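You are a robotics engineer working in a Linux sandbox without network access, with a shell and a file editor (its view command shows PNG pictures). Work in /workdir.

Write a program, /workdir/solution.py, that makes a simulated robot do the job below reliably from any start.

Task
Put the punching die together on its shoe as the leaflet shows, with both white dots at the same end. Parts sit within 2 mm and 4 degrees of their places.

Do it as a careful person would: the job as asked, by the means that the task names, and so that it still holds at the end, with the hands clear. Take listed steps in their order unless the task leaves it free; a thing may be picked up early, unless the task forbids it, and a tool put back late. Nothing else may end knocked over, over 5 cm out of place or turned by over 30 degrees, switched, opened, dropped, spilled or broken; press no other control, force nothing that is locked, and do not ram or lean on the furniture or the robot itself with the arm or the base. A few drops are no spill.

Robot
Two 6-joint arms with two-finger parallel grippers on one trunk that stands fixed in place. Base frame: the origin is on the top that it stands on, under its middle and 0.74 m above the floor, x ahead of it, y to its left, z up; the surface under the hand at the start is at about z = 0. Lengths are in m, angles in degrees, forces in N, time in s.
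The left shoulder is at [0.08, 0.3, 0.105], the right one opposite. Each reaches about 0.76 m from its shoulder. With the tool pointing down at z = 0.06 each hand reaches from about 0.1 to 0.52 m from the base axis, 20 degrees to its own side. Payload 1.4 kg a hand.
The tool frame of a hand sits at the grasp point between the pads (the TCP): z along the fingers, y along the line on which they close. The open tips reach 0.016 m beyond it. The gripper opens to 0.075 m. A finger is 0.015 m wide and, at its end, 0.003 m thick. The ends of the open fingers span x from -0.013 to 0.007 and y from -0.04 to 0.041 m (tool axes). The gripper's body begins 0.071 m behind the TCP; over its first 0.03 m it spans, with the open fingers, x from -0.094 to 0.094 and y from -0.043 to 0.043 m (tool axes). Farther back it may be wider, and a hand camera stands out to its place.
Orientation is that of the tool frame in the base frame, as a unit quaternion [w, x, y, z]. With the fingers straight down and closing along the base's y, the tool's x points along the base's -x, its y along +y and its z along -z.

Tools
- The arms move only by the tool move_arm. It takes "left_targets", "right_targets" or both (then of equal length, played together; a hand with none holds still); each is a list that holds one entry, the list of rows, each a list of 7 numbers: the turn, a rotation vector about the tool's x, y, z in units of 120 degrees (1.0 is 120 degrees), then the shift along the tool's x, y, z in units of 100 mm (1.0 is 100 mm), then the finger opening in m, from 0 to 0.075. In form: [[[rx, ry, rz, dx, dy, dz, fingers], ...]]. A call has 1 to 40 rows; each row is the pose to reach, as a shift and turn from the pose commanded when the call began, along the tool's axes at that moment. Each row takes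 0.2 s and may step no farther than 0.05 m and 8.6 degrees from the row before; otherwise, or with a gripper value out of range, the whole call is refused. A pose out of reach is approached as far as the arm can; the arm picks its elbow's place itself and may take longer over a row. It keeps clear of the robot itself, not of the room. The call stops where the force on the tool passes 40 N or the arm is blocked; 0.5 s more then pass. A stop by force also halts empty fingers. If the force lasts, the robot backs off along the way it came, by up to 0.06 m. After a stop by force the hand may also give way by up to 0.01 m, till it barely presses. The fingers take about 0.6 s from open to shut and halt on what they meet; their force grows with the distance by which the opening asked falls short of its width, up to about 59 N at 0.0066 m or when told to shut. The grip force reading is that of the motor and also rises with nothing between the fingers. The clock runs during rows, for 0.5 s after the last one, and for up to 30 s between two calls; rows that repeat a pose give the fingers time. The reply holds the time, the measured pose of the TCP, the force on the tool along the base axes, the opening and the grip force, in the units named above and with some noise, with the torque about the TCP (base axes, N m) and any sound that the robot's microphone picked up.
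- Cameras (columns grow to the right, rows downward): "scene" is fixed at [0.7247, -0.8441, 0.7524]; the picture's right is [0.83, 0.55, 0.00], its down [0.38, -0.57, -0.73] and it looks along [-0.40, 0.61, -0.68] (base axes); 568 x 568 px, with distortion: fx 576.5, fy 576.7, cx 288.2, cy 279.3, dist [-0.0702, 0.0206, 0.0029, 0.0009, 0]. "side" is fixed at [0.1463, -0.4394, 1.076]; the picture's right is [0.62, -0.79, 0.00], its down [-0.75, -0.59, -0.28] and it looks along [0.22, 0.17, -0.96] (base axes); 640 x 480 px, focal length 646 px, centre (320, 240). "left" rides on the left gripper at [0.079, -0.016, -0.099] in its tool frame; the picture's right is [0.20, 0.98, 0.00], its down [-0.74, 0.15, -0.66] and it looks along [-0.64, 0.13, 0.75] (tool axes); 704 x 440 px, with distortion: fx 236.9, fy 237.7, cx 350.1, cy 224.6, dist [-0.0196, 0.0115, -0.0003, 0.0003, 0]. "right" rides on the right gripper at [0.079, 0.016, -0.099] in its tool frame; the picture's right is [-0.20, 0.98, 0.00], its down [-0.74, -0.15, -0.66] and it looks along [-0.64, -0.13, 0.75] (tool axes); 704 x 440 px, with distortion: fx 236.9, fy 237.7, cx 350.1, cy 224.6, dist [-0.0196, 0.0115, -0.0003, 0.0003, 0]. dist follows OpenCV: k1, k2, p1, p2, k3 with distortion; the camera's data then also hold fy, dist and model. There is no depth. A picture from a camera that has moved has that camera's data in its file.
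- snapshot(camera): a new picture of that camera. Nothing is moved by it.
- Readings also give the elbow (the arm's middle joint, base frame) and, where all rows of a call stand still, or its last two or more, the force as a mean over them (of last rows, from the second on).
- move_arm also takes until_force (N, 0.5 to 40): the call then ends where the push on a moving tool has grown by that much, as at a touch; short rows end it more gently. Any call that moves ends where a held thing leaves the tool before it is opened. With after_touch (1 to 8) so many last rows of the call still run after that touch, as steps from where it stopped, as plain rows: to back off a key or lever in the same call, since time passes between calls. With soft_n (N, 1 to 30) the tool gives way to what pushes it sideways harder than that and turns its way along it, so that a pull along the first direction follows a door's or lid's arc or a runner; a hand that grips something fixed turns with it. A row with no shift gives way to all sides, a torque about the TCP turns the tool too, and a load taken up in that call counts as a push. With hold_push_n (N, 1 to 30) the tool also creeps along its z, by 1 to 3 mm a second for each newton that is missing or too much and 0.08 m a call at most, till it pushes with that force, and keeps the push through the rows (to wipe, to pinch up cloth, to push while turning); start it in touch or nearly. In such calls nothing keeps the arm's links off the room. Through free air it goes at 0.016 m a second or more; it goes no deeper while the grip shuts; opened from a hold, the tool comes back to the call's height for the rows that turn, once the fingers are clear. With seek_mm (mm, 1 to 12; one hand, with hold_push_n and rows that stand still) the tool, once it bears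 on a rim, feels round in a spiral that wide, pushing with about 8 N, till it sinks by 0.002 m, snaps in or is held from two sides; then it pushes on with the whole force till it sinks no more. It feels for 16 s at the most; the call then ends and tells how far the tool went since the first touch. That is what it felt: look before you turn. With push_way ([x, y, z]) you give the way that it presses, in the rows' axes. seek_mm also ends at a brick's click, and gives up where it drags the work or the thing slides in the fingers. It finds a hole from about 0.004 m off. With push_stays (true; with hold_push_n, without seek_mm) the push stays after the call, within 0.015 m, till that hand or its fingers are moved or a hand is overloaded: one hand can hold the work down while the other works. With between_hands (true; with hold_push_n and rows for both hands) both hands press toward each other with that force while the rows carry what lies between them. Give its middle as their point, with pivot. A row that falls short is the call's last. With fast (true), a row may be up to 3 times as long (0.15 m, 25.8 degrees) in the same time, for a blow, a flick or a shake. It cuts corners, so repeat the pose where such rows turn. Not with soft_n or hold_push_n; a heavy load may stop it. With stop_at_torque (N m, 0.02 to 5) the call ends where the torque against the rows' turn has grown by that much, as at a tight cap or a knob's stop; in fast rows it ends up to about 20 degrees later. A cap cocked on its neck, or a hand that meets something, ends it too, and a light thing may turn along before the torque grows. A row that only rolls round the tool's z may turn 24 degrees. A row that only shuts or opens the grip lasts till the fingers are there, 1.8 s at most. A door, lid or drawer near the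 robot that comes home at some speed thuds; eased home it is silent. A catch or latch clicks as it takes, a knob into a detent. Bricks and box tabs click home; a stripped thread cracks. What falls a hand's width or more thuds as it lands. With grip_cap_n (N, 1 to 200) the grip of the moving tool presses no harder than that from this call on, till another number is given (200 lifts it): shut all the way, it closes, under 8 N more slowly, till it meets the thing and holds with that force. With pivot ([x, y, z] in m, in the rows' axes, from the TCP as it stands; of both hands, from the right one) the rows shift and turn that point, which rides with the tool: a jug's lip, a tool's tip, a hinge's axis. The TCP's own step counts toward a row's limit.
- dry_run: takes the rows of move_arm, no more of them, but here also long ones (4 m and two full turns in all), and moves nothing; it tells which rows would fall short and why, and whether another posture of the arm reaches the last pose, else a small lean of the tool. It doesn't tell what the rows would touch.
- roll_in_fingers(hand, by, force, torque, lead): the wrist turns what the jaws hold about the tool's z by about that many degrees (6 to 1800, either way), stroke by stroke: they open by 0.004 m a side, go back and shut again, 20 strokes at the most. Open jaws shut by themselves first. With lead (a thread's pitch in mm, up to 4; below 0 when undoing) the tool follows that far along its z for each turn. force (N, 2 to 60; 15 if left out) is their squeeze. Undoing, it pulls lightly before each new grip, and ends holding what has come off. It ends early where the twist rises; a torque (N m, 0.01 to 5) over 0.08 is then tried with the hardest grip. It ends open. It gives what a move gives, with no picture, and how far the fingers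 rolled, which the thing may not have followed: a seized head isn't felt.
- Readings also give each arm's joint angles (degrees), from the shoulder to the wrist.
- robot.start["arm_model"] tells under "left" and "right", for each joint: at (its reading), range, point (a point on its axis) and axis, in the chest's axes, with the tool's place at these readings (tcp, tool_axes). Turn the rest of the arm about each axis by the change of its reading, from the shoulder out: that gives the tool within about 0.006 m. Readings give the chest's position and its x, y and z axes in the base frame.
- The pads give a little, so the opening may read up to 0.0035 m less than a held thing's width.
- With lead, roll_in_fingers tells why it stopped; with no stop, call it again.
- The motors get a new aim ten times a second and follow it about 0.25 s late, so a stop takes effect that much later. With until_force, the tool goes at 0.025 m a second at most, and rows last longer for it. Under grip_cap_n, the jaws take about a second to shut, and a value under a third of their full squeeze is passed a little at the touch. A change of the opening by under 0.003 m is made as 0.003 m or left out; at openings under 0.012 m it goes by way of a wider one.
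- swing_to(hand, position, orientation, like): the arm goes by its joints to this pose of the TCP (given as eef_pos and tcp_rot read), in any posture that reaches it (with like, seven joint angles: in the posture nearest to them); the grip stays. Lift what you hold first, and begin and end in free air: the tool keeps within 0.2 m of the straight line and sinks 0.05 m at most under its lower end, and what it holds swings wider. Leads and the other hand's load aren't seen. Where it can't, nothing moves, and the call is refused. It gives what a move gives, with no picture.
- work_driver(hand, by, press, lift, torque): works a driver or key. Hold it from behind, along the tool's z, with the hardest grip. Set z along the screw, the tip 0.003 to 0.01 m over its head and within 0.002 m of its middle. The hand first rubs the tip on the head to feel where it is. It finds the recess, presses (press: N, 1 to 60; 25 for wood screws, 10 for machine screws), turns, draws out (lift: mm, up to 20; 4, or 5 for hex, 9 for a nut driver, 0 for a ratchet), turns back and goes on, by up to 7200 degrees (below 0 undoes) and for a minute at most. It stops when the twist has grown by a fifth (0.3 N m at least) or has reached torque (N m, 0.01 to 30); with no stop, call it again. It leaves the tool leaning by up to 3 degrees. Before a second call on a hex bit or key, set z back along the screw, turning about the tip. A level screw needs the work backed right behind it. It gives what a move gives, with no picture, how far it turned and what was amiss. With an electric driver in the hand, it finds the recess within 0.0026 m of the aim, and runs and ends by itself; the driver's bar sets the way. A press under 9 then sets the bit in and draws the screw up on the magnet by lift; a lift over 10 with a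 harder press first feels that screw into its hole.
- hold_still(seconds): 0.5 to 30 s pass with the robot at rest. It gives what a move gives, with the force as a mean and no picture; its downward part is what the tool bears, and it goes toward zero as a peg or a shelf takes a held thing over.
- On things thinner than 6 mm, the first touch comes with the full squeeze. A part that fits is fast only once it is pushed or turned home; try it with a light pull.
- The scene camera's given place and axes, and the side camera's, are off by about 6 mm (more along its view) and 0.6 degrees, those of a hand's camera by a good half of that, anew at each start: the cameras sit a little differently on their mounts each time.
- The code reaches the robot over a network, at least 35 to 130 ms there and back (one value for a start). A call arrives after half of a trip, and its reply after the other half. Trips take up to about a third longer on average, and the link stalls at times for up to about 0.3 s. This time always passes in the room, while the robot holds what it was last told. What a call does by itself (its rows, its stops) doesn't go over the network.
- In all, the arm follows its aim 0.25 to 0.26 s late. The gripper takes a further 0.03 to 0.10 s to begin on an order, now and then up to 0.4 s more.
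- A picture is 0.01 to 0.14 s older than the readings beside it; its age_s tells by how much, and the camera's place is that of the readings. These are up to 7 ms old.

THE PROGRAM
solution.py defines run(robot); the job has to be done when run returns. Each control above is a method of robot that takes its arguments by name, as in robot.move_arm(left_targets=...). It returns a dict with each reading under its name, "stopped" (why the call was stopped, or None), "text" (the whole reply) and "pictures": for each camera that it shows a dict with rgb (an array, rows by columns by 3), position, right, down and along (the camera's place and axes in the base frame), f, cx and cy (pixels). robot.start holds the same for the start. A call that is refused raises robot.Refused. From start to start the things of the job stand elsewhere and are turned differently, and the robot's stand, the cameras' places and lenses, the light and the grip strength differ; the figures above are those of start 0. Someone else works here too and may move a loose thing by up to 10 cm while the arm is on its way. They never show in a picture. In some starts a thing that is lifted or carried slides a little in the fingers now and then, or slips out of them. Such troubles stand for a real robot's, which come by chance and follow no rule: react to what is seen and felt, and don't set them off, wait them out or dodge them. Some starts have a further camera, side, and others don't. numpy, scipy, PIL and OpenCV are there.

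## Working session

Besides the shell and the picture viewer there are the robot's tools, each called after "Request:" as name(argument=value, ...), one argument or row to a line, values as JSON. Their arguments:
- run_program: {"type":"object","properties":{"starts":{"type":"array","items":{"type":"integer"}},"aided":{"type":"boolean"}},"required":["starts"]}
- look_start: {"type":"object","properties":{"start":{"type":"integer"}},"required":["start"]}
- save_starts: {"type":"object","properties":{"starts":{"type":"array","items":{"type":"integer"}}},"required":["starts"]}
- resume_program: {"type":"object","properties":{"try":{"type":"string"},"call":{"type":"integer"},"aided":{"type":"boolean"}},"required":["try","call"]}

Start 0 reads:
time_s: 0.0
left_eef_pos: [0.3086, 0.2964, 0.1353]
left_tcp_rot: [0.004, -0.004, 1.0, -0.005]
left_wrist_force: [-1.2, -2.0, -0.5]
left_ft_torque: [0.02, -0.02, 0.02]
left_width: 0.0751
left_gripper_force: 0.0
left_joint angles: [0.3, 4.1, 0.0, 98.0, 77.5, 89.4, 0.8]
left_elbow: [0.0991, 0.2999, 0.368]
right_eef_pos: [0.3996, -0.2973, 0.1305]
right_tcp_rot: [0.004, 0.004, 1.0, 0.004]
right_wrist_force: [-0.6, 0.5, -0.1]
right_ft_torque: [0.04, 0.0, -0.01]
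right_width: 0.0751
right_gripper_force: 0.0
right_joint angles: [0.2, 24.8, 0.0, 72.8, 81.8, 89.6, 0.7]
right_elbow: [0.1911, -0.2999, 0.345]
chest position: [-0.0001, 0.0, 0.1051]
chest axes: [[1.0, 0.0, 0.0], [0.0, 1.0, 0.0], [0.0, 0.0, 1.0]]
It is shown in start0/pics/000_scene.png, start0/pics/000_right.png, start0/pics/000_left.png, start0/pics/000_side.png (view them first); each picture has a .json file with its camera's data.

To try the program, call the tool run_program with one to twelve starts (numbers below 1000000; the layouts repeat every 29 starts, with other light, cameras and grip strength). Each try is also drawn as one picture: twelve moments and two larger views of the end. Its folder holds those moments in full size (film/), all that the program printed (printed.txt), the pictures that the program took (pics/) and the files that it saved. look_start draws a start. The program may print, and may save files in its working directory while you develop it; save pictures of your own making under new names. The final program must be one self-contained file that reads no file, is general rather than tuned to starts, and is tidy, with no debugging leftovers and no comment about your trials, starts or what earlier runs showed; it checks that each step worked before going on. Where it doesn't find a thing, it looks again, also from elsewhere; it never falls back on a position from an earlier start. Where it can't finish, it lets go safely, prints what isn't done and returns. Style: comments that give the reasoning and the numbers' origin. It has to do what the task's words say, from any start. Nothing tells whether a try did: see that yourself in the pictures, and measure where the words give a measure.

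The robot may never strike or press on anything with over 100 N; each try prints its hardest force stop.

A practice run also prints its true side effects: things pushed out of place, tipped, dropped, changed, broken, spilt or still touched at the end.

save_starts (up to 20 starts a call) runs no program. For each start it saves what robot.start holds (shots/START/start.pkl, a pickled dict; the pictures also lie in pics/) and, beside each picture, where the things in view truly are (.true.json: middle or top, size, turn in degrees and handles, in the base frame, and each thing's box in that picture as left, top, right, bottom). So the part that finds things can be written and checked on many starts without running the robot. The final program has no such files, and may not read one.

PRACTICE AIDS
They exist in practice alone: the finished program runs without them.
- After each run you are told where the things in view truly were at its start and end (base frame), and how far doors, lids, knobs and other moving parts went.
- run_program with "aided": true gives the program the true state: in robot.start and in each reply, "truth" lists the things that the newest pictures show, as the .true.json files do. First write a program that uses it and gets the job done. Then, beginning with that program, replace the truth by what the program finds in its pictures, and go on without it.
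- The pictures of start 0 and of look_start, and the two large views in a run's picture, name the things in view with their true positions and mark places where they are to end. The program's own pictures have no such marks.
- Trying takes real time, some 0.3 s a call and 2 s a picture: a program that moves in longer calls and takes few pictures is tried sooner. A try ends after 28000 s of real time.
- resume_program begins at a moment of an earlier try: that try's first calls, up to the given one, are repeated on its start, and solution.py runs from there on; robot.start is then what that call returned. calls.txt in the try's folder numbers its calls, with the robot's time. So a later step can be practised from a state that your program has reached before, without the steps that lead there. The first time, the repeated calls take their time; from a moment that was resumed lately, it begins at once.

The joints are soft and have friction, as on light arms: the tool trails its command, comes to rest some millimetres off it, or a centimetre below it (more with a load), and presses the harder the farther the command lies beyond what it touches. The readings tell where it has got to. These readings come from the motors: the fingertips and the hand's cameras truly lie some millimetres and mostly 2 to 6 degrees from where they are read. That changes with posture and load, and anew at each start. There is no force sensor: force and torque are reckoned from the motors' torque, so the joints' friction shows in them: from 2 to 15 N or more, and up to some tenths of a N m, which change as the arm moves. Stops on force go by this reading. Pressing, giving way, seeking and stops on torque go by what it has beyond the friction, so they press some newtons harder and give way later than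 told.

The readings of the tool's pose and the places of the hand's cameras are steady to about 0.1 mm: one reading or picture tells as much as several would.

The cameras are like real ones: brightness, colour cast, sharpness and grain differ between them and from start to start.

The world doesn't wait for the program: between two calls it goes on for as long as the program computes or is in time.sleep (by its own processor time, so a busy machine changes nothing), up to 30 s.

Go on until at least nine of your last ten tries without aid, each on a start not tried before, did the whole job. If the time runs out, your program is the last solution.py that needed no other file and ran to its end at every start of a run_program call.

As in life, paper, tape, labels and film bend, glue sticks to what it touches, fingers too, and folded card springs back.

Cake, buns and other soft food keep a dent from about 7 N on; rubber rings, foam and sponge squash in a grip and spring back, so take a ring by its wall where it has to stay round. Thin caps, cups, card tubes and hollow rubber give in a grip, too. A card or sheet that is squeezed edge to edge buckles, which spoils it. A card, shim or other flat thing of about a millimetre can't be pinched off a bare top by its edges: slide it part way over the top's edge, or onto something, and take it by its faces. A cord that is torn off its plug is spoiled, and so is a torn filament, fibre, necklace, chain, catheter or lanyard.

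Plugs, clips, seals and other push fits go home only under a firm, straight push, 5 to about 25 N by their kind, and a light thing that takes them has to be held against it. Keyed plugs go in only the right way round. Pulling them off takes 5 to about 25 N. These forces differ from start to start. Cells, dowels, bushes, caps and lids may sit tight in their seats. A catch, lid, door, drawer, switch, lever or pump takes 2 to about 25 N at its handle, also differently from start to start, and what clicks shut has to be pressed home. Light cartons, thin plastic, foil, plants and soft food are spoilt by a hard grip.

```bash
cd /workdir; ls -laR . | head -50; for f in start0/pics/*.json; do echo $f; cat $f; echo; done; nproc; python3 -V
```

```text
.:
total 16
drwxr-xr-x  4 agent agent 4096 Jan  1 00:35 .
drwxr-xr-x 22 root  root  4096 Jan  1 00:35 ..
drwxr-xr-x  2 agent agent 4096 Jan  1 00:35 pics
drwxr-xr-x  3 agent agent 4096 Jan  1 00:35 start0

./pics:
total 8
drwxr-xr-x 2 agent agent 4096 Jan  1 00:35 .
drwxr-xr-x 4 agent agent 4096 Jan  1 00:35 ..

./start0:
total 12
drwxr-xr-x 3 agent agent 4096 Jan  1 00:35 .
drwxr-xr-x 4 agent agent 4096 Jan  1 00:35 ..
drwxr-xr-x 2 agent agent 4096 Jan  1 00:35 pics

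./start0/pics:
total 1708
drwxr-xr-x 2 agent agent   4096 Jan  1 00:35 .
drwxr-xr-x 3 agent agent   4096 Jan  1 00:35 ..
-rw-r--r-- 1 agent agent    278 Jan  1  1970 000_left.json
-rw-r--r-- 1 agent agent 437024 Jan  1  1970 000_left.png
-rw-r--r-- 1 agent agent    278 Jan  1  1970 000_right.json
-rw-r--r-- 1 agent agent 370985 Jan  1  1970 000_right.png
-rw-r--r-- 1 agent agent    275 Jan  1  1970 000_scene.json
-rw-r--r-- 1 agent agent 498498 Jan  1  1970 000_scene.png
-rw-r--r-- 1 agent agent    197 Jan  1  1970 000_side.json
-rw-r--r-- 1 agent agent 412830 Jan  1  1970 000_side.png
start0/pics/000_left.json
{"position": [0.2294, 0.2797, 0.2337], "right": [-0.2119, 0.9772, -0.0116], "down": [0.7308, 0.1663, 0.6619], "along": [0.6488, 0.1317, -0.7494], "f": 236.9, "cx": 350.1, "cy": 224.6, "fy": 237.7, "dist": [-0.0196, 0.0115, -0.0003, 0.0003, 0], "model": "radial", "age_s": 0.036}
start0/pics/000_right.json
{"position": [0.3195, -0.2813, 0.2299], "right": [0.2107, 0.9775, 0.0092], "down": [0.7297, -0.1635, 0.6639], "along": [0.6505, -0.1332, -0.7478], "f": 236.9, "cx": 350.1, "cy": 224.6, "fy": 237.7, "dist": [-0.0196, 0.0115, -0.0003, 0.0003, 0], "model": "radial", "age_s": 0.05}
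start0/pics/000_scene.json
{"position": [0.7247, -0.8441, 0.7524], "right": [0.8347, 0.5507, 0.0], "down": [0.3764, -0.5705, -0.7299], "along": [-0.402, 0.6093, -0.6835], "f": 576.5, "cx": 288.2, "cy": 279.3, "fy": 576.7, "dist": [-0.0702, 0.0206, 0.0029, 0.0009, 0], "model": "radial", "age_s": 0.044}
start0/pics/000_side.json
{"position": [0.1463, -0.4394, 1.076], "right": [0.6177, -0.7864, 0.0], "down": [-0.7545, -0.5925, -0.2822], "along": [0.222, 0.1743, -0.9593], "f": 646.2, "cx": 320.0, "cy": 240.0, "age_s": 0.089}
2
Python 3.13.15
```

View /workdir/start0/pics/000_scene.png

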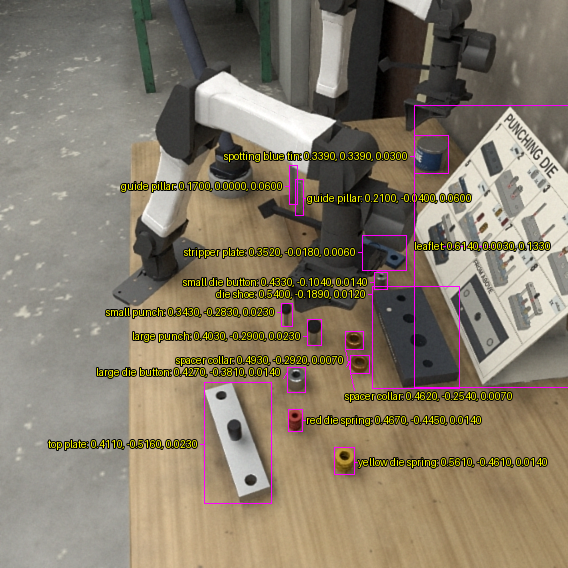

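View /workdir/start0/pics/000_right.png

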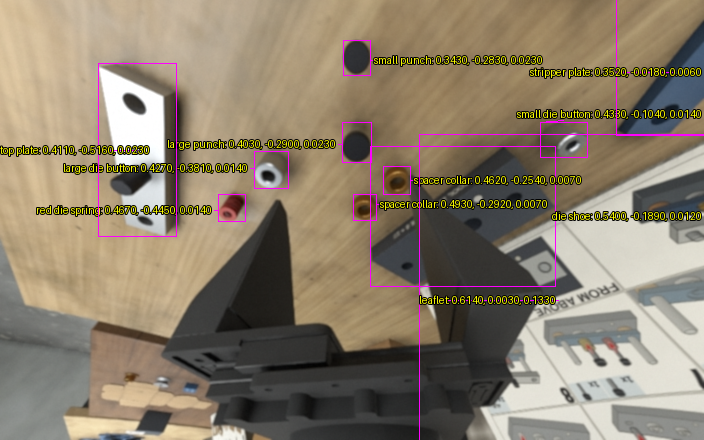

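View /workdir/start0/pics/000_left.png

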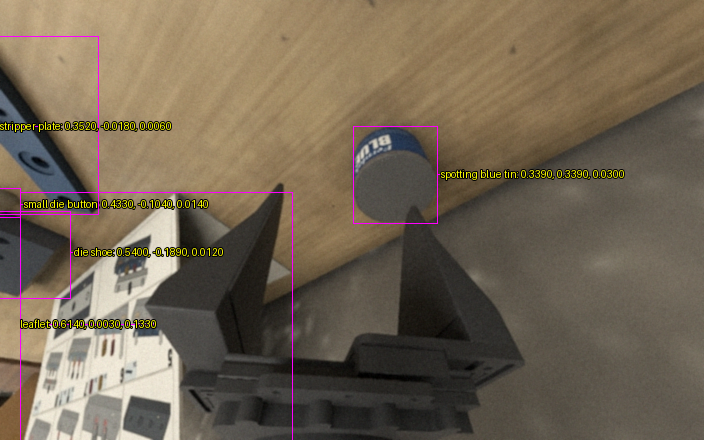

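View /workdir/start0/pics/000_side.png

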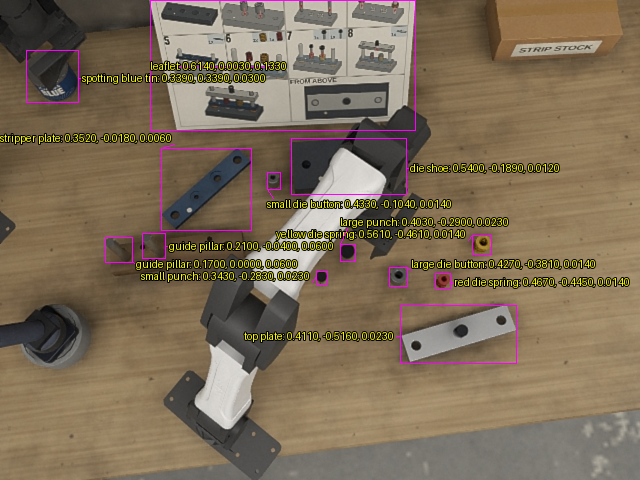

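Request:
save_starts(
  starts=[0,1,2,3,4,5,6,7,8,9,10,11,12,13,14,15,16,17,18,19],
)

```text
shots/0: start.pkl, pics/000_scene.true.json, pics/000_right.true.json, pics/000_left.true.json, pics/000_side.true.json
shots/1: start.pkl, pics/000_scene.true.json, pics/000_right.true.json, pics/000_left.true.json, pics/000_side.true.json
shots/2: start.pkl, pics/000_scene.true.json, pics/000_right.true.json, pics/000_left.true.json, pics/000_side.true.json
shots/3: start.pkl, pics/000_scene.true.json, pics/000_right.true.json, pics/000_left.true.json, pics/000_side.true.json
shots/4: start.pkl, pics/000_scene.true.json, pics/000_right.true.json, pics/000_left.true.json, pics/000_side.true.json
shots/5: start.pkl, pics/000_scene.true.json, pics/000_right.true.json, pics/000_left.true.json, pics/000_side.true.json
shots/6: start.pkl, pics/000_scene.true.json, pics/000_right.true.json, pics/000_left.true.json, pics/000_side.true.json
shots/7: start.pkl, pics/000_scene.true.json, pics/000_right.true.json, pics/000_left.true.json, pics/000_side.true.json
shots/8: start.pkl, pics/000_scene.true.json, pics/000_right.true.json, pics/000_left.true.json, pics/000_side.true.json
shots/9: start.pkl, pics/000_scene.true.json, pics/000_right.true.json, pics/000_left.true.json, pics/000_side.true.json
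shots/10: start.pkl, pics/000_scene.true.json, pics/000_right.true.json, pics/000_left.true.json, pics/000_side.true.json
shots/11: start.pkl, pics/000_scene.true.json, pics/000_right.true.json, pics/000_left.true.json, pics/000_side.true.json
shots/12: start.pkl, pics/000_scene.true.json, pics/000_right.true.json, pics/000_left.true.json, pics/000_side.true.json
shots/13: start.pkl, pics/000_scene.true.json, pics/000_right.true.json, pics/000_left.true.json, pics/000_side.true.json
shots/14: start.pkl, pics/000_scene.true.json, pics/000_right.true.json, pics/000_left.true.json, pics/000_side.true.json
shots/15: start.pkl, pics/000_scene.true.json, pics/000_right.true.json, pics/000_left.true.json, pics/000_side.true.json
shots/16: start.pkl, pics/000_scene.true.json, pics/000_right.true.json, pics/000_left.true.json, pics/000_side.true.json
shots/17: start.pkl, pics/000_scene.true.json, pics/000_right.true.json, pics/000_left.true.json, pics/000_side.true.json
shots/18: start.pkl, pics/000_scene.true.json, pics/000_right.true.json, pics/000_left.true.json, pics/000_side.true.json
shots/19: start.pkl, pics/000_scene.true.json, pics/000_right.true.json, pics/000_left.true.json, pics/000_side.true.json
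```

Request:
save_starts(
  starts=[20,21,22,23,24,25,26,27,28],
)

```text
shots/20: start.pkl, pics/000_scene.true.json, pics/000_right.true.json, pics/000_left.true.json, pics/000_side.true.json
shots/21: start.pkl, pics/000_scene.true.json, pics/000_right.true.json, pics/000_left.true.json, pics/000_side.true.json
shots/22: start.pkl, pics/000_scene.true.json, pics/000_right.true.json, pics/000_left.true.json, pics/000_side.true.json
shots/23: start.pkl, pics/000_scene.true.json, pics/000_right.true.json, pics/000_left.true.json, pics/000_side.true.json
shots/24: start.pkl, pics/000_scene.true.json, pics/000_right.true.json, pics/000_left.true.json, pics/000_side.true.json
shots/25: start.pkl, pics/000_scene.true.json, pics/000_right.true.json, pics/000_left.true.json, pics/000_side.true.json
shots/26: start.pkl, pics/000_scene.true.json, pics/000_right.true.json, pics/000_left.true.json, pics/000_side.true.json
shots/27: start.pkl, pics/000_scene.true.json, pics/000_right.true.json, pics/000_left.true.json, pics/000_side.true.json
shots/28: start.pkl, pics/000_scene.true.json, pics/000_right.true.json, pics/000_left.true.json, pics/000_side.true.json
```

```bash
cd /workdir; ls shots/0 shots/0/pics; python3 -c "
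import json
for t in json.load(open('shots/0/pics/000_scene.true.json')): print(t)
" ; cat shots/0/pics/000_side.true.json | head -c 1500; python3 -c "
import pickle
d=pickle.load(open('shots/0/start.pkl','rb'))
for k,v in d.items():
    if k=='pictures':
        for c,p in v.items(): print(c,{a:(b if a!='rgb' else b.shape) for a,b in p.items()})
    else: print(k,':',v)
"; pip list 2>/dev/null
```

```text
shots/0:
pics
start.pkl

shots/0/pics:
000_left.json
000_left.png
000_left.true.json
000_right.json
000_right.png
000_right.true.json
000_scene.json
000_scene.png
000_scene.true.json
000_side.json
000_side.png
000_side.true.json
time_s
things
{"time_s": 0.0, "things": [{"name": "die shoe", "centre": [0.54, -0.189, 0.012], "size": [0.196, 0.09, 0.024], "yaw": -48.0, "tilt": 0, "foot_top_z": [0.0, 0.024], "box": [291, 138, 406, 194]}, {"name": "guide pillar", "centre": [0.17, 0.0, 0.06], "size": [0.016, 0.016, 0.112], "yaw": -45.0, "tilt": 0, "foot_top_z": [0.004, 0.116], "box": [105, 237, 132, 262]}, {"name": "spacer collar", "centre": [0.493, -0.292, 0.007], "size": [0.027, 0.027, 0.014], "yaw": -57.0, "tilt": 0, "foot_top_z": [0.0, 0.014]}, {"name": "guide pillar", "centre": [0.21, -0.04, 0.06], "size": [0.016, 0.016, 0.112], "yaw": -45.0, "tilt": 0, "foot_top_z": [0.004, 0.116], "box": [142, 233, 165, 258]}, {"name": "spacer collar", "centre": [0.462, -0.254, 0.007], "size": [0.027, 0.027, 0.014], "yaw": 63.0, "tilt": 0, "foot_top_z": [0.0, 0.014]}, {"name": "small die button", "centre": [0.433, -0.104, 0.014], "size": [0.021, 0.021, 0.028], "yaw": 80.0, "tilt": 0, "foot_top_z": [0.0, 0.028], "box": [267, 172, 280, 189]}, {"name": "red die spring", "centre": [0.467, -0.445, 0.014], "size": [0.019, 0.019, 0.028], "yaw": -73.0, "tilt": 0, "foot_top_z": [0.0, 0.028], "box":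 [435, 273, 450, 288]}, {"name": "small punch", "centre": [0.343, -0.283, 0.023], "size": [0.018, 0.018, 0.046], "yaw": -146.0, "tilt": 0, "foot_top_z": [0.0, 0.046], "box": [316, 271, 327, 284]}, {"name": "large die button", "centre": [0.427, -0.381, 0.014], "size": [0.027, 0.027, 0.028], "yaw": 85.0, "tilt": 0, "foot_top_z": [0.0, 0.028], "box"stopped : None
text : time_s: 0.0
left_eef_pos: [0.3086, 0.2964, 0.1353]
left_tcp_rot: [0.004, -0.004, 1.0, -0.005]
left_wrist_force: [-1.2, -2.0, -0.5]
left_ft_torque: [0.02, -0.02, 0.02]
left_width: 0.0751
left_gripper_force: 0.0
left_joint angles: [0.3, 4.1, 0.0, 98.0, 77.5, 89.4, 0.8]
left_elbow: [0.0991, 0.2999, 0.368]
right_eef_pos: [0.3996, -0.2973, 0.1305]
right_tcp_rot: [0.004, 0.004, 1.0, 0.004]
right_wrist_force: [-0.6, 0.5, -0.1]
right_ft_torque: [0.04, 0.0, -0.01]
right_width: 0.0751
right_gripper_force: 0.0
right_joint angles: [0.2, 24.8, 0.0, 72.8, 81.8, 89.6, 0.7]
right_elbow: [0.1911, -0.2999, 0.345]
chest position: [-0.0001, 0.0, 0.1051]
chest axes: [[1.0, 0.0, 0.0], [0.0, 1.0, 0.0], [0.0, 0.0, 1.0]]
time_s : 0.0
left_eef_pos : [0.3086, 0.2964, 0.1353]
left_tcp_rot : [0.004, -0.004, 1.0, -0.005]
left_wrist_force : [-1.2, -2.0, -0.5]
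left_ft_torque : [0.02, -0.02, 0.02]
left_width : 0.0751
left_gripper_force : 0.0
left_joint angles : [0.3, 4.1, 0.0, 98.0, 77.5, 89.4, 0.8]
left_elbow : [0.0991, 0.2999, 0.368]
right_eef_pos : [0.3996, -0.2973, 0.1305]
right_tcp_rot : [0.004, 0.004, 1.0, 0.004]
right_wrist_force : [-0.6, 0.5, -0.1]
right_ft_torque : [0.04, 0.0, -0.01]
right_width : 0.0751
right_gripper_force : 0.0
right_joint angles : [0.2, 24.8, 0.0, 72.8, 81.8, 89.6, 0.7]
right_elbow : [0.1911, -0.2999, 0.345]
chest position : [-0.0001, 0.0, 0.1051]
chest axes : [[1.0, 0.0, 0.0], [0.0, 1.0, 0.0], [0.0, 0.0, 1.0]]
scene {'position': array([ 0.7247, -0.8441,  0.7524]), 'right': array([0.8347, 0.5507, 0.    ]), 'down': array([ 0.3764, -0.5705, -0.7299]), 'along': array([-0.402 ,  0.6093, -0.6835]), 'f': 576.5, 'cx': 288.2, 'cy': 279.3, 'fy': 576.7, 'dist': array([-0.0702,  0.0206,  0.0029,  0.0009,  0.    ]), 'model': 'radial', 'age_s': 0.044, 'rgb': (568, 568, 3)}
right {'position': array([ 0.3195, -0.2813,  0.2299]), 'right': array([0.2107, 0.9775, 0.0092]), 'down': array([ 0.7297, -0.1635,  0.6639]), 'along': array([ 0.6505, -0.1332, -0.7478]), 'f': 236.9, 'cx': 350.1, 'cy': 224.6, 'fy': 237.7, 'dist': array([-0.0196,  0.0115, -0.0003,  0.0003,  0.    ]), 'model': 'radial', 'age_s': 0.05, 'rgb': (440, 704, 3)}
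left {'position': array([0.2294, 0.2797, 0.2337]), 'right': array([-0.2119,  0.9772, -0.0116]), 'down': array([0.7308, 0.1663, 0.6619]), 'along': array([ 0.6488,  0.1317, -0.7494]), 'f': 236.9, 'cx': 350.1, 'cy': 224.6, 'fy': 237.7, 'dist': array([-0.0196,  0.0115, -0.0003,  0.0003,  0.    ]), 'model': 'radial', 'age_s': 0.036, 'rgb': (440, 704, 3)}
side {'position': array([ 0.1463, -0.4394,  1.076 ]), 'right': array([ 0.6177, -0.7864,  0.    ]), 'down': array([-0.7545, -0.5925, -0.2822]), 'along': array([ 0.222 ,  0.1743, -0.9593]), 'f': 646.2, 'cx': 320.0, 'cy': 240.0, 'age_s': 0.089, 'rgb': (480, 640, 3)}
arm_model : {'left': {'at': [0.26, 4.08, 0.0, 98.0, 77.54, 89.43, 0.77], 'range': [[-148.0, 173.0], [-88.0, 118.0], [0.0, 0.0], [2.0, 175.0], [-88.0, 88.0], [2.0, 178.0], [-118.0, 118.0]], 'point': [[0.06, 0.3, -0.0409], [0.08, 0.2999, 0.0], [0.08, 0.2999, 0.0], [0.0988, 0.2998, 0.2634], [0.3509, 0.2986, 0.2707], [0.3909, 0.2985, 0.197], [0.3516, 0.2983, 0.1614]], 'axis': [[0.0, 0.0, -1.0], [0.0046, 1.0, 0.0], [0.0, 0.0, 0.0], [0.0046, 1.0, 0.0], [0.0046, 1.0, 0.0], [1.0, -0.0046, 0.0065], [-0.0064, 0.01, 0.9999]], 'slides': [False, False, False, False, False, False, False], 'tcp': [0.3085, 0.2966, 0.0302], 'tool_axes': [[-0.9999, -0.0088, -0.0063], [-0.0088, 0.9999, -0.0101], [0.0064, -0.01, -0.9999]]}, 'right': {'at': [0.19, 24.84, 0.0, 72.84, 81.84, 89.61, 0.69], 'range': [[-148.0, 173.0], [-88.0, 118.0], [0.0, 0.0], [2.0, 175.0], [-88.0, 88.0], [2.0, 178.0], [-118.0, 118.0]], 'point': [[0.06, -0.3, -0.0409], [0.08, -0.2999, 0.0], [0.08, -0.2999, 0.0], [0.1909, -0.2995, 0.2396], [0.4417, -0.2987, 0.2663], [0.4819, -0.2986, 0.1927], [0.4426, -0.2985, 0.157]], 'axis': [[0.0, 0.0, 1.0], [-0.0034, 1.0, 0.0], [0.0, 0.0, 0.0], [-0.0034, 1.0, 0.0], [-0.0034, 1.0, 0.0], [-1.0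, -0.0034, -0.0083], [0.0083, 0.0068, -0.9999]], 'slides': [False, False, False, False, False, False, False], 'tcp': [0.3997, -0.2972, 0.0257], 'tool_axes': [[-0.9999, 0.0087, -0.0083], [0.0087, 0.9999, 0.0069], [0.0083, 0.0068, -0.9999]]}}
```

```bash
cd /workdir; mkdir -p v; python3 -c "
from PIL import Image
import os
for cam,w,h,nc,n in (('scene',568,568,3,6),('side',640,480,3,9)):
  for k in range(0,29,n):
    M=Image.new('RGB',(w*nc,h*(n//nc)))
    for i in range(n):
        f=f'shots/{k+i}/pics/000_{cam}.png'
        if os.path.exists(f):
            im=Image.open(f); print(cam,k+i,im.size,end='; ')
            M.paste(im.resize((w,h)),((i%nc)*w,(i//nc)*h))
    M.save(f'v/{cam}_{k}.png')
"
```

```text
scene 0 (568, 568); scene 1 (568, 568); scene 2 (568, 568); scene 3 (568, 568); scene 4 (568, 568); scene 5 (568, 568); scene 6 (568, 568); scene 7 (568, 568); scene 8 (568, 568); scene 9 (568, 568); scene 10 (568, 568); scene 11 (568, 568); scene 12 (568, 568); scene 13 (568, 568); scene 14 (568, 568); scene 15 (568, 568); scene 16 (568, 568); scene 17 (568, 568); scene 18 (568, 568); scene 19 (568, 568); scene 20 (568, 568); scene 21 (568, 568); scene 22 (568, 568); scene 23 (568, 568); scene 24 (568, 568); scene 25 (568, 568); scene 26 (568, 568); scene 27 (568, 568); scene 28 (568, 568); side 0 (640, 480); side 1 (640, 480); side 2 (640, 480); side 3 (640, 480); side 4 (640, 480); side 5 (640, 480); side 6 (640, 480); side 7 (640, 480); side 8 (640, 480); side 9 (640, 480); side 10 (640, 480); side 11 (640, 480); side 12 (640, 480); side 13 (640, 480); side 14 (640, 480); side 15 (640, 480); side 16 (640, 480); side 17 (640, 480); side 18 (640, 480); side 19 (640, 480); side 20 (640, 480); side 21 (640, 480); side 22 (640, 480); side 23 (640, 480); side 24 (640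, 480); side 25 (640, 480); side 26 (640, 480); side 27 (640, 480); side 28 (640, 480); 
```

View /workdir/v/scene_0.png

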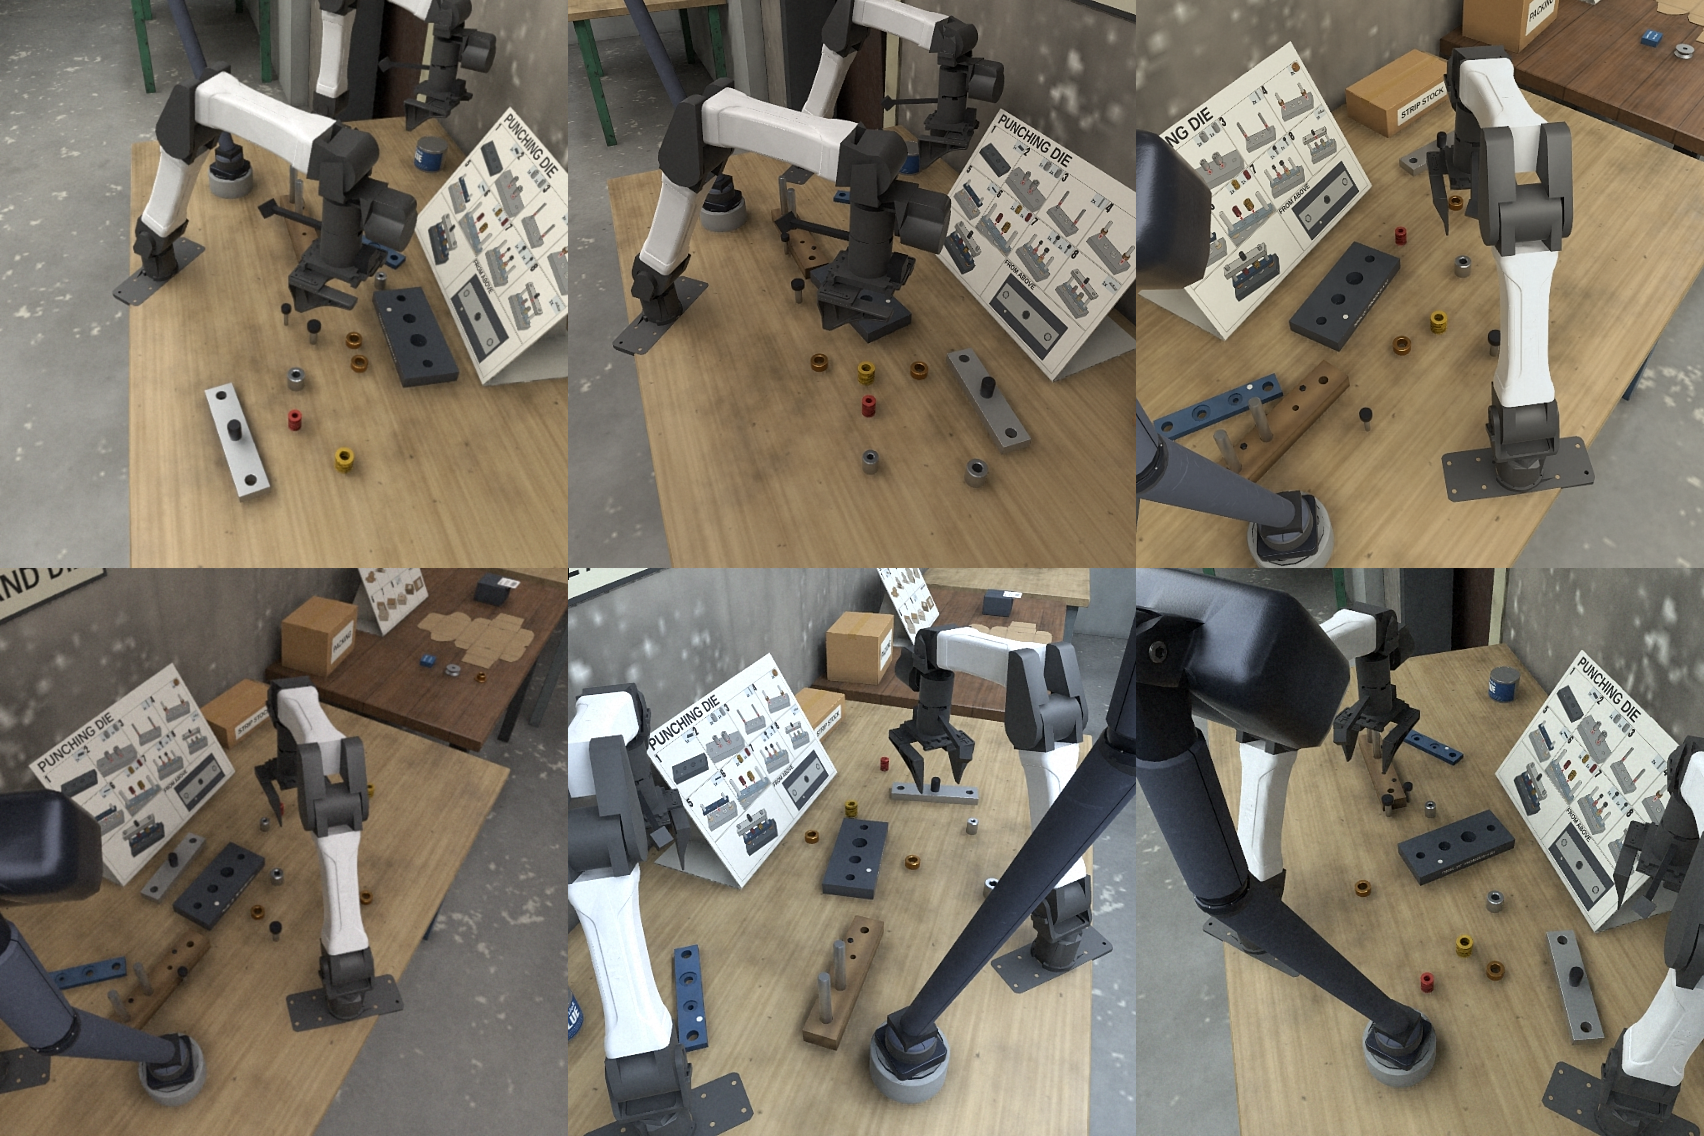

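View /workdir/v/side_0.png

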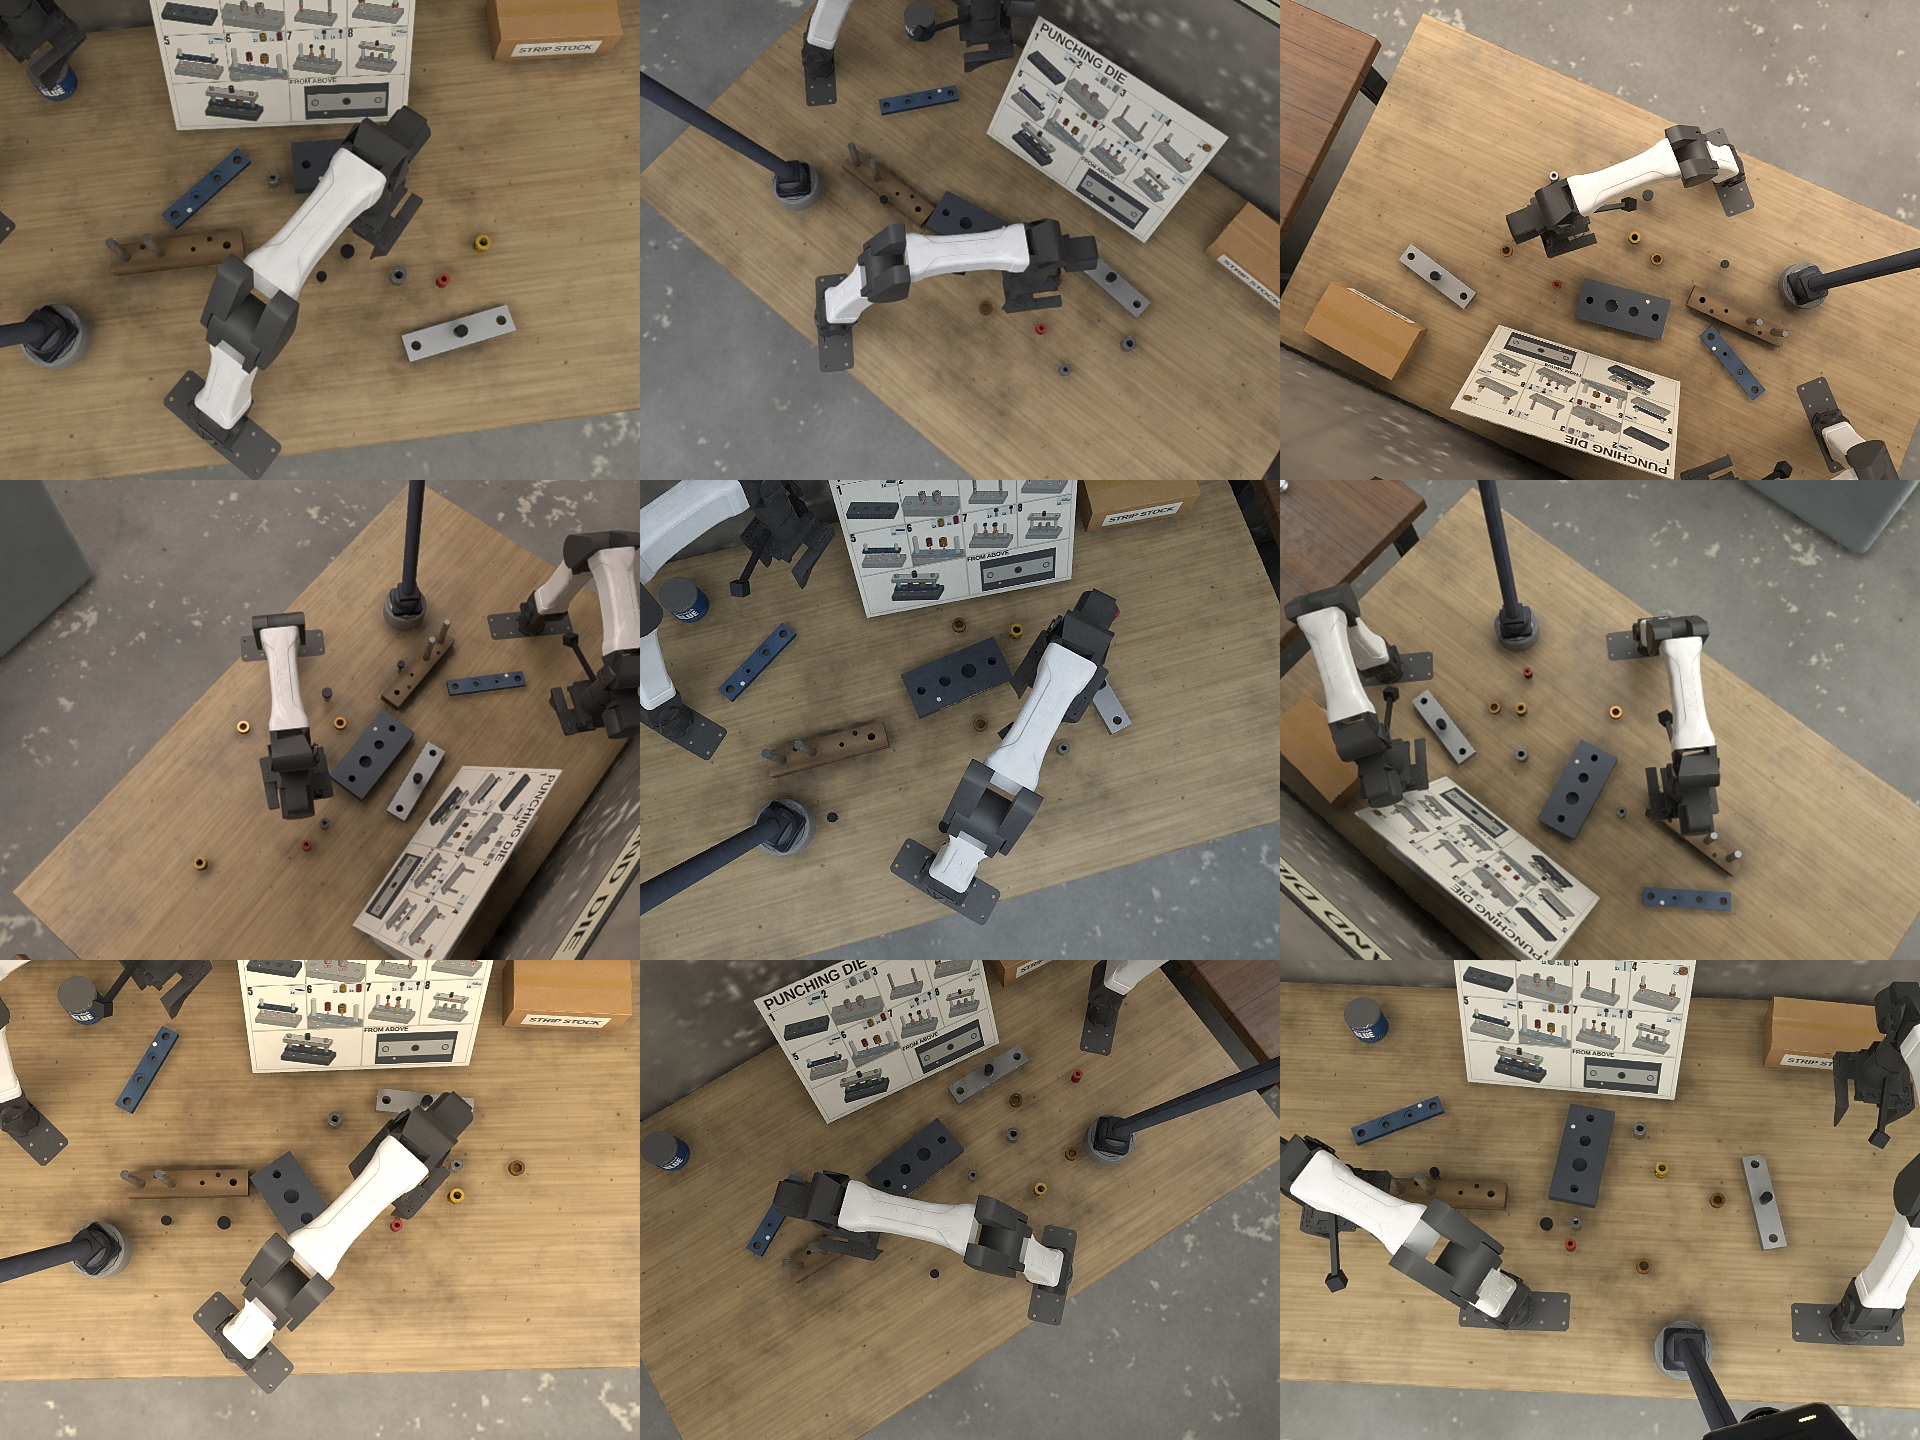

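```bash
cd /workdir; cat > lay.py <<'E'
from tr import truth
import numpy as np, cv2, pickle
S=420
def draw(s):
    im=np.full((int(1.05*S),int(1.5*S),3),255,np.uint8)
    def P(x,y): return (int((0.75-y)*S),int((0.95-x)*S))
    for sy in (1,-1):
        cv2.circle(im,P(0.06,0.3*sy),8,(0,0,0),-1)
        cv2.circle(im,P(0.06,0.3*sy),int(.5*S),(200,200,200),1)
        cv2.circle(im,P(0.06,0.3*sy),int(.6*S),(220,220,255),1)
        cv2.circle(im,P(0.06,0.3*sy),int(.15*S),(200,200,200),1)
    cv2.circle(im,P(0,0),int(.05*S),(0,0,0),1)
    col={'die shoe':(40,40,40),'guide pillar':(0,160,0),'large die button':(128,128,128),'small die button':(128,128,128),'large punch':(0,0,0),'small punch':(0,0,0),'leaflet':(200,0,200),'red die spring':(0,0,255),'yellow die spring':(0,200,220),'spacer collar':(0,100,200),'stripper plate':(255,0,0),'top plate':(150,150,150)}
    for t in truth(s):
        c=np.array(t['centre'][:2]);a=np.radians(t['yaw']);u=np.array([np.cos(a),np.sin(a)]);v=np.array([-u[1],u[0]])
        L,W=t['size'][:2]
        k=col.get(t['name'],(0,200,200))
        if L==W: cv2.circle(im,P(*c),int(L/2*S),k,-1)
        else:
            cv2.polylines(im,[np.array([P(*(c+i*u*L/2+j*v*W/2)) for i,j in((1,1),(1,-1),(-1,-1),(-1,1))])],True,k,2)
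            cv2.circle(im,P(*(c+u*L*.4)),3,k,-1)
    d=pickle.load(open(f'shots/{s}/start.pkl','rb'))
    for h in('left','right'): cv2.drawMarker(im,P(*d[h+'_eef_pos'][:2]),(0,0,255))
    cv2.putText(im,str(s),(5,25),0,0.8,(0,0,0),2)
    cv2.rectangle(im,(0,0),(im.shape[1]-1,im.shape[0]-1),(0,0,0))
    return im
for k in (0,15):
    ims=[draw(min(s,28)) for s in range(k,k+15)]
    cv2.imwrite(f'v/lay{k}.png',np.vstack([np.hstack(ims[i*3:i*3+3]) for i in range(5)]))
for s in range(29):
    T=truth(s); d=pickle.load(open(f'shots/{s}/start.pkl','rb'))
    print(s,len(T),[ (t['name'],t['size']) for t in T if t['name'] in('die shoe','stripper plate')],d['pictures']['scene']['position'],d['left_eef_pos'],d['right_eef_pos'],d['chest position'], set(t['foot_top_z'][0] for t in T))
E
python3 lay.py
python3 -c "
from PIL import Image
a=Image.open('shots/4/pics/000_scene.png').crop((60,80,290,330)).resize((920,1000),Image.LANCZOS)
b=Image.open('shots/1/pics/000_side.png').crop((340,10,600,250)).resize((1040,960),Image.LANCZOS)
M=Image.new('RGB',(1960,1000));M.paste(a,(0,0));M.paste(b,(920,0));M.save('v/leaf.png')"
```

```text
0 15 [('die shoe', [0.196, 0.09, 0.024]), ('stripper plate', [0.18, 0.036, 0.011])] [ 0.7247 -0.8441  0.7524] [0.3086, 0.2964, 0.1353] [0.3996, -0.2973, 0.1305] [-0.0001, 0.0, 0.1051] {0.0, 0.004}
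1 15 [('die shoe', [0.196, 0.09, 0.024]), ('stripper plate', [0.18, 0.036, 0.011])] [ 0.6423 -0.8587  0.6711] [0.3894, 0.2187, 0.1303] [0.3998, -0.2974, 0.1307] [-0.0002, 0.0, 0.1049] {0.0, 0.004}
2 15 [('die shoe', [0.196, 0.09, 0.024]), ('stripper plate', [0.18, 0.036, 0.011])] [-0.3232 -0.1141  0.83  ] [0.3084, 0.2966, 0.1299] [0.3994, -0.2964, 0.1307] [-0.0001, 0.0, 0.105] {0.0, 0.004}
3 15 [('die shoe', [0.196, 0.09, 0.024]), ('stripper plate', [0.18, 0.036, 0.011])] [-0.3339 -0.1076  0.877 ] [0.3088, 0.2966, 0.1239] [0.3994, -0.2964, 0.1306] [-0.0002, -0.0, 0.105] {0.0, 0.004}
4 15 [('die shoe', [0.196, 0.09, 0.024]), ('stripper plate', [0.18, 0.036, 0.011])] [-0.3202  0.2308  0.68  ] [0.3889, 0.2188, 0.1305] [0.3997, -0.2969, 0.1309] [0.0001, -0.0001, 0.1049] {0.0, 0.004}
5 15 [('die shoe', [0.196, 0.09, 0.024]), ('stripper plate', [0.18, 0.036, 0.011])] [-0.2829 -0.1903  0.8031] [0.3994, 0.2959, 0.1299] [0.3014, -0.2416, 0.1303] [0.0, -0.0, 0.105] {0.0, 0.004}
6 15 [('die shoe', [0.196, 0.09, 0.024]), ('stripper plate', [0.18, 0.036, 0.011])] [ 0.5865 -1.1224  1.0066] [0.3893, 0.2189, 0.1304] [0.3999, -0.2964, 0.1308] [-0.0, 0.0001, 0.105] {0.0, 0.004}
7 15 [('die shoe', [0.196, 0.09, 0.024]), ('stripper plate', [0.18, 0.036, 0.011])] [-0.6764  0.332   0.9929] [0.3993, 0.2965, 0.1254] [0.3095, -0.297, 0.181] [-0.0, 0.0, 0.1051] {0.0, 0.004}
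8 14 [('die shoe', [0.196, 0.09, 0.024]), ('stripper plate', [0.18, 0.036, 0.011])] [-0.1782 -0.561   0.6732] [0.1617, 0.5382, 0.1348] [0.3996, -0.2975, 0.131] [0.0, -0.0, 0.105] {0.0, 0.004}
9 15 [('die shoe', [0.196, 0.09, 0.024]), ('stripper plate', [0.18, 0.036, 0.011])] [ 0.4892 -1.1082  1.1458] [0.3081, 0.2971, 0.1298] [0.1573, -0.5373, 0.1309] [0.0, -0.0002, 0.105] {0.0, 0.004}
10 16 [('die shoe', [0.196, 0.09, 0.024]), ('stripper plate', [0.18, 0.036, 0.011])] [-0.4485 -0.8584  1.3255] [0.3994, 0.296, 0.1298] [0.3998, -0.2968, 0.1303] [-0.0, 0.0001, 0.1051] {0.0, 0.004}
11 15 [('die shoe', [0.196, 0.09, 0.024]), ('stripper plate', [0.18, 0.036, 0.011])] [ 0.5428 -0.941   0.7419] [0.3895, 0.2187, 0.1303] [0.3997, -0.2971, 0.1306] [-0.0002, 0.0002, 0.1049] {0.0, 0.004}
12 15 [('die shoe', [0.196, 0.09, 0.024]), ('stripper plate', [0.18, 0.036, 0.011])] [-0.2797  0.233   0.756 ] [0.3082, 0.296, 0.1297] [0.3996, -0.2967, 0.1306] [-0.0001, -0.0001, 0.105] {0.0, 0.004}
13 15 [('die shoe', [0.196, 0.09, 0.024]), ('stripper plate', [0.18, 0.036, 0.011])] [-0.2773 -0.2628  0.7121] [0.3997, 0.296, 0.1293] [0.3087, -0.2971, 0.1301] [-0.0, -0.0, 0.105] {0.0, 0.004}
14 15 [('die shoe', [0.196, 0.09, 0.024]), ('stripper plate', [0.18, 0.036, 0.011])] [-0.2957 -0.1894  0.7112] [0.3992, 0.2967, 0.1354] [0.3017, -0.2409, 0.1304] [0.0002, -0.0002, 0.1051] {0.0, 0.004}
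15 15 [('die shoe', [0.196, 0.09, 0.024]), ('stripper plate', [0.18, 0.036, 0.011])] [-0.0566  0.3038  0.9193] [0.3082, 0.2964, 0.1423] [0.3997, -0.297, 0.1306] [0.0, -0.0, 0.1049] {0.0, 0.004}
16 16 [('die shoe', [0.196, 0.09, 0.024]), ('stripper plate', [0.18, 0.036, 0.011])] [-0.228  -1.2606  1.1011] [0.4, 0.2964, 0.1173] [0.3998, -0.2967, 0.1306] [0.0, -0.0001, 0.1051] {0.0, 0.004}
17 15 [('die shoe', [0.196, 0.09, 0.024]), ('stripper plate', [0.18, 0.036, 0.011])] [ 1.0047 -0.6024  1.2155] [0.3085, 0.2964, 0.143] [0.4, -0.2969, 0.1306] [0.0, -0.0, 0.105] {0.0, 0.004}
18 15 [('die shoe', [0.196, 0.09, 0.024]), ('stripper plate', [0.18, 0.036, 0.011])] [-0.3776  0.0343  0.7291] [0.3996, 0.2965, 0.1295] [0.3896, -0.2188, 0.1308] [-0.0, -0.0, 0.1051] {0.0, 0.004}
19 15 [('die shoe', [0.196, 0.09, 0.024]), ('stripper plate', [0.18, 0.036, 0.011])] [-0.2011  0.3786  0.6334] [0.3088, 0.2964, 0.1389] [0.3994, -0.2966, 0.1305] [0.0, 0.0001, 0.1049] {0.0, 0.004}
20 15 [('die shoe', [0.196, 0.09, 0.024]), ('stripper plate', [0.18, 0.036, 0.011])] [ 0.5128 -1.08    0.7891] [0.308, 0.2967, 0.1298] [0.157, -0.5368, 0.131] [-0.0, -0.0, 0.1049] {0.0, 0.004}
21 15 [('die shoe', [0.196, 0.09, 0.024]), ('stripper plate', [0.18, 0.036, 0.011])] [0.1243 0.3556 0.928 ] [0.3082, 0.2968, 0.1296] [0.3997, -0.2966, 0.1306] [0.0, -0.0001, 0.105] {0.0, 0.004}
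22 15 [('die shoe', [0.196, 0.09, 0.024]), ('stripper plate', [0.18, 0.036, 0.011])] [ 0.5018 -0.7223  0.8813] [0.3084, 0.2966, 0.1345] [0.3995, -0.2962, 0.1304] [-0.0, 0.0001, 0.1048] {0.0, 0.004}
23 15 [('die shoe', [0.196, 0.09, 0.024]), ('stripper plate', [0.18, 0.036, 0.011])] [ 0.6323 -0.9548  0.662 ] [0.3084, 0.2969, 0.1299] [0.3996, -0.2971, 0.1307] [0.0001, 0.0, 0.1051] {0.0, 0.004}
24 15 [('die shoe', [0.196, 0.09, 0.024]), ('stripper plate', [0.18, 0.036, 0.011])] [ 0.5216 -0.9945  0.7011] [0.3888, 0.219, 0.1307] [0.3993, -0.2971, 0.1306] [0.0001, -0.0, 0.105] {0.0, 0.004}
25 15 [('die shoe', [0.196, 0.09, 0.024]), ('stripper plate', [0.18, 0.036, 0.011])] [-0.3186  0.3086  0.6449] [0.3087, 0.297, 0.1298] [0.3996, -0.2968, 0.1309] [-0.0002, 0.0001, 0.1051] {0.0, 0.004}
26 15 [('die shoe', [0.196, 0.09, 0.024]), ('stripper plate', [0.18, 0.036, 0.011])] [ 0.5539 -0.9014  0.7523] [0.3086, 0.2969, 0.1298] [0.3996, -0.2971, 0.1306] [-0.0, 0.0, 0.1051] {0.0, 0.004}
27 15 [('die shoe', [0.196, 0.09, 0.024]), ('stripper plate', [0.18, 0.036, 0.011])] [ 0.4491 -0.8849  0.6563] [0.3086, 0.2967, 0.1404] [0.3997, -0.2962, 0.1306] [-0.0, 0.0, 0.105] {0.0, 0.004}
28 15 [('die shoe', [0.196, 0.09, 0.024]), ('stripper plate', [0.18, 0.036, 0.011])] [ 0.9744 -0.3349  0.8097] [0.3085, 0.2962, 0.1316] [0.4, -0.2966, 0.1308] [0.0001, 0.0001, 0.1051] {0.0, 0.004}
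```

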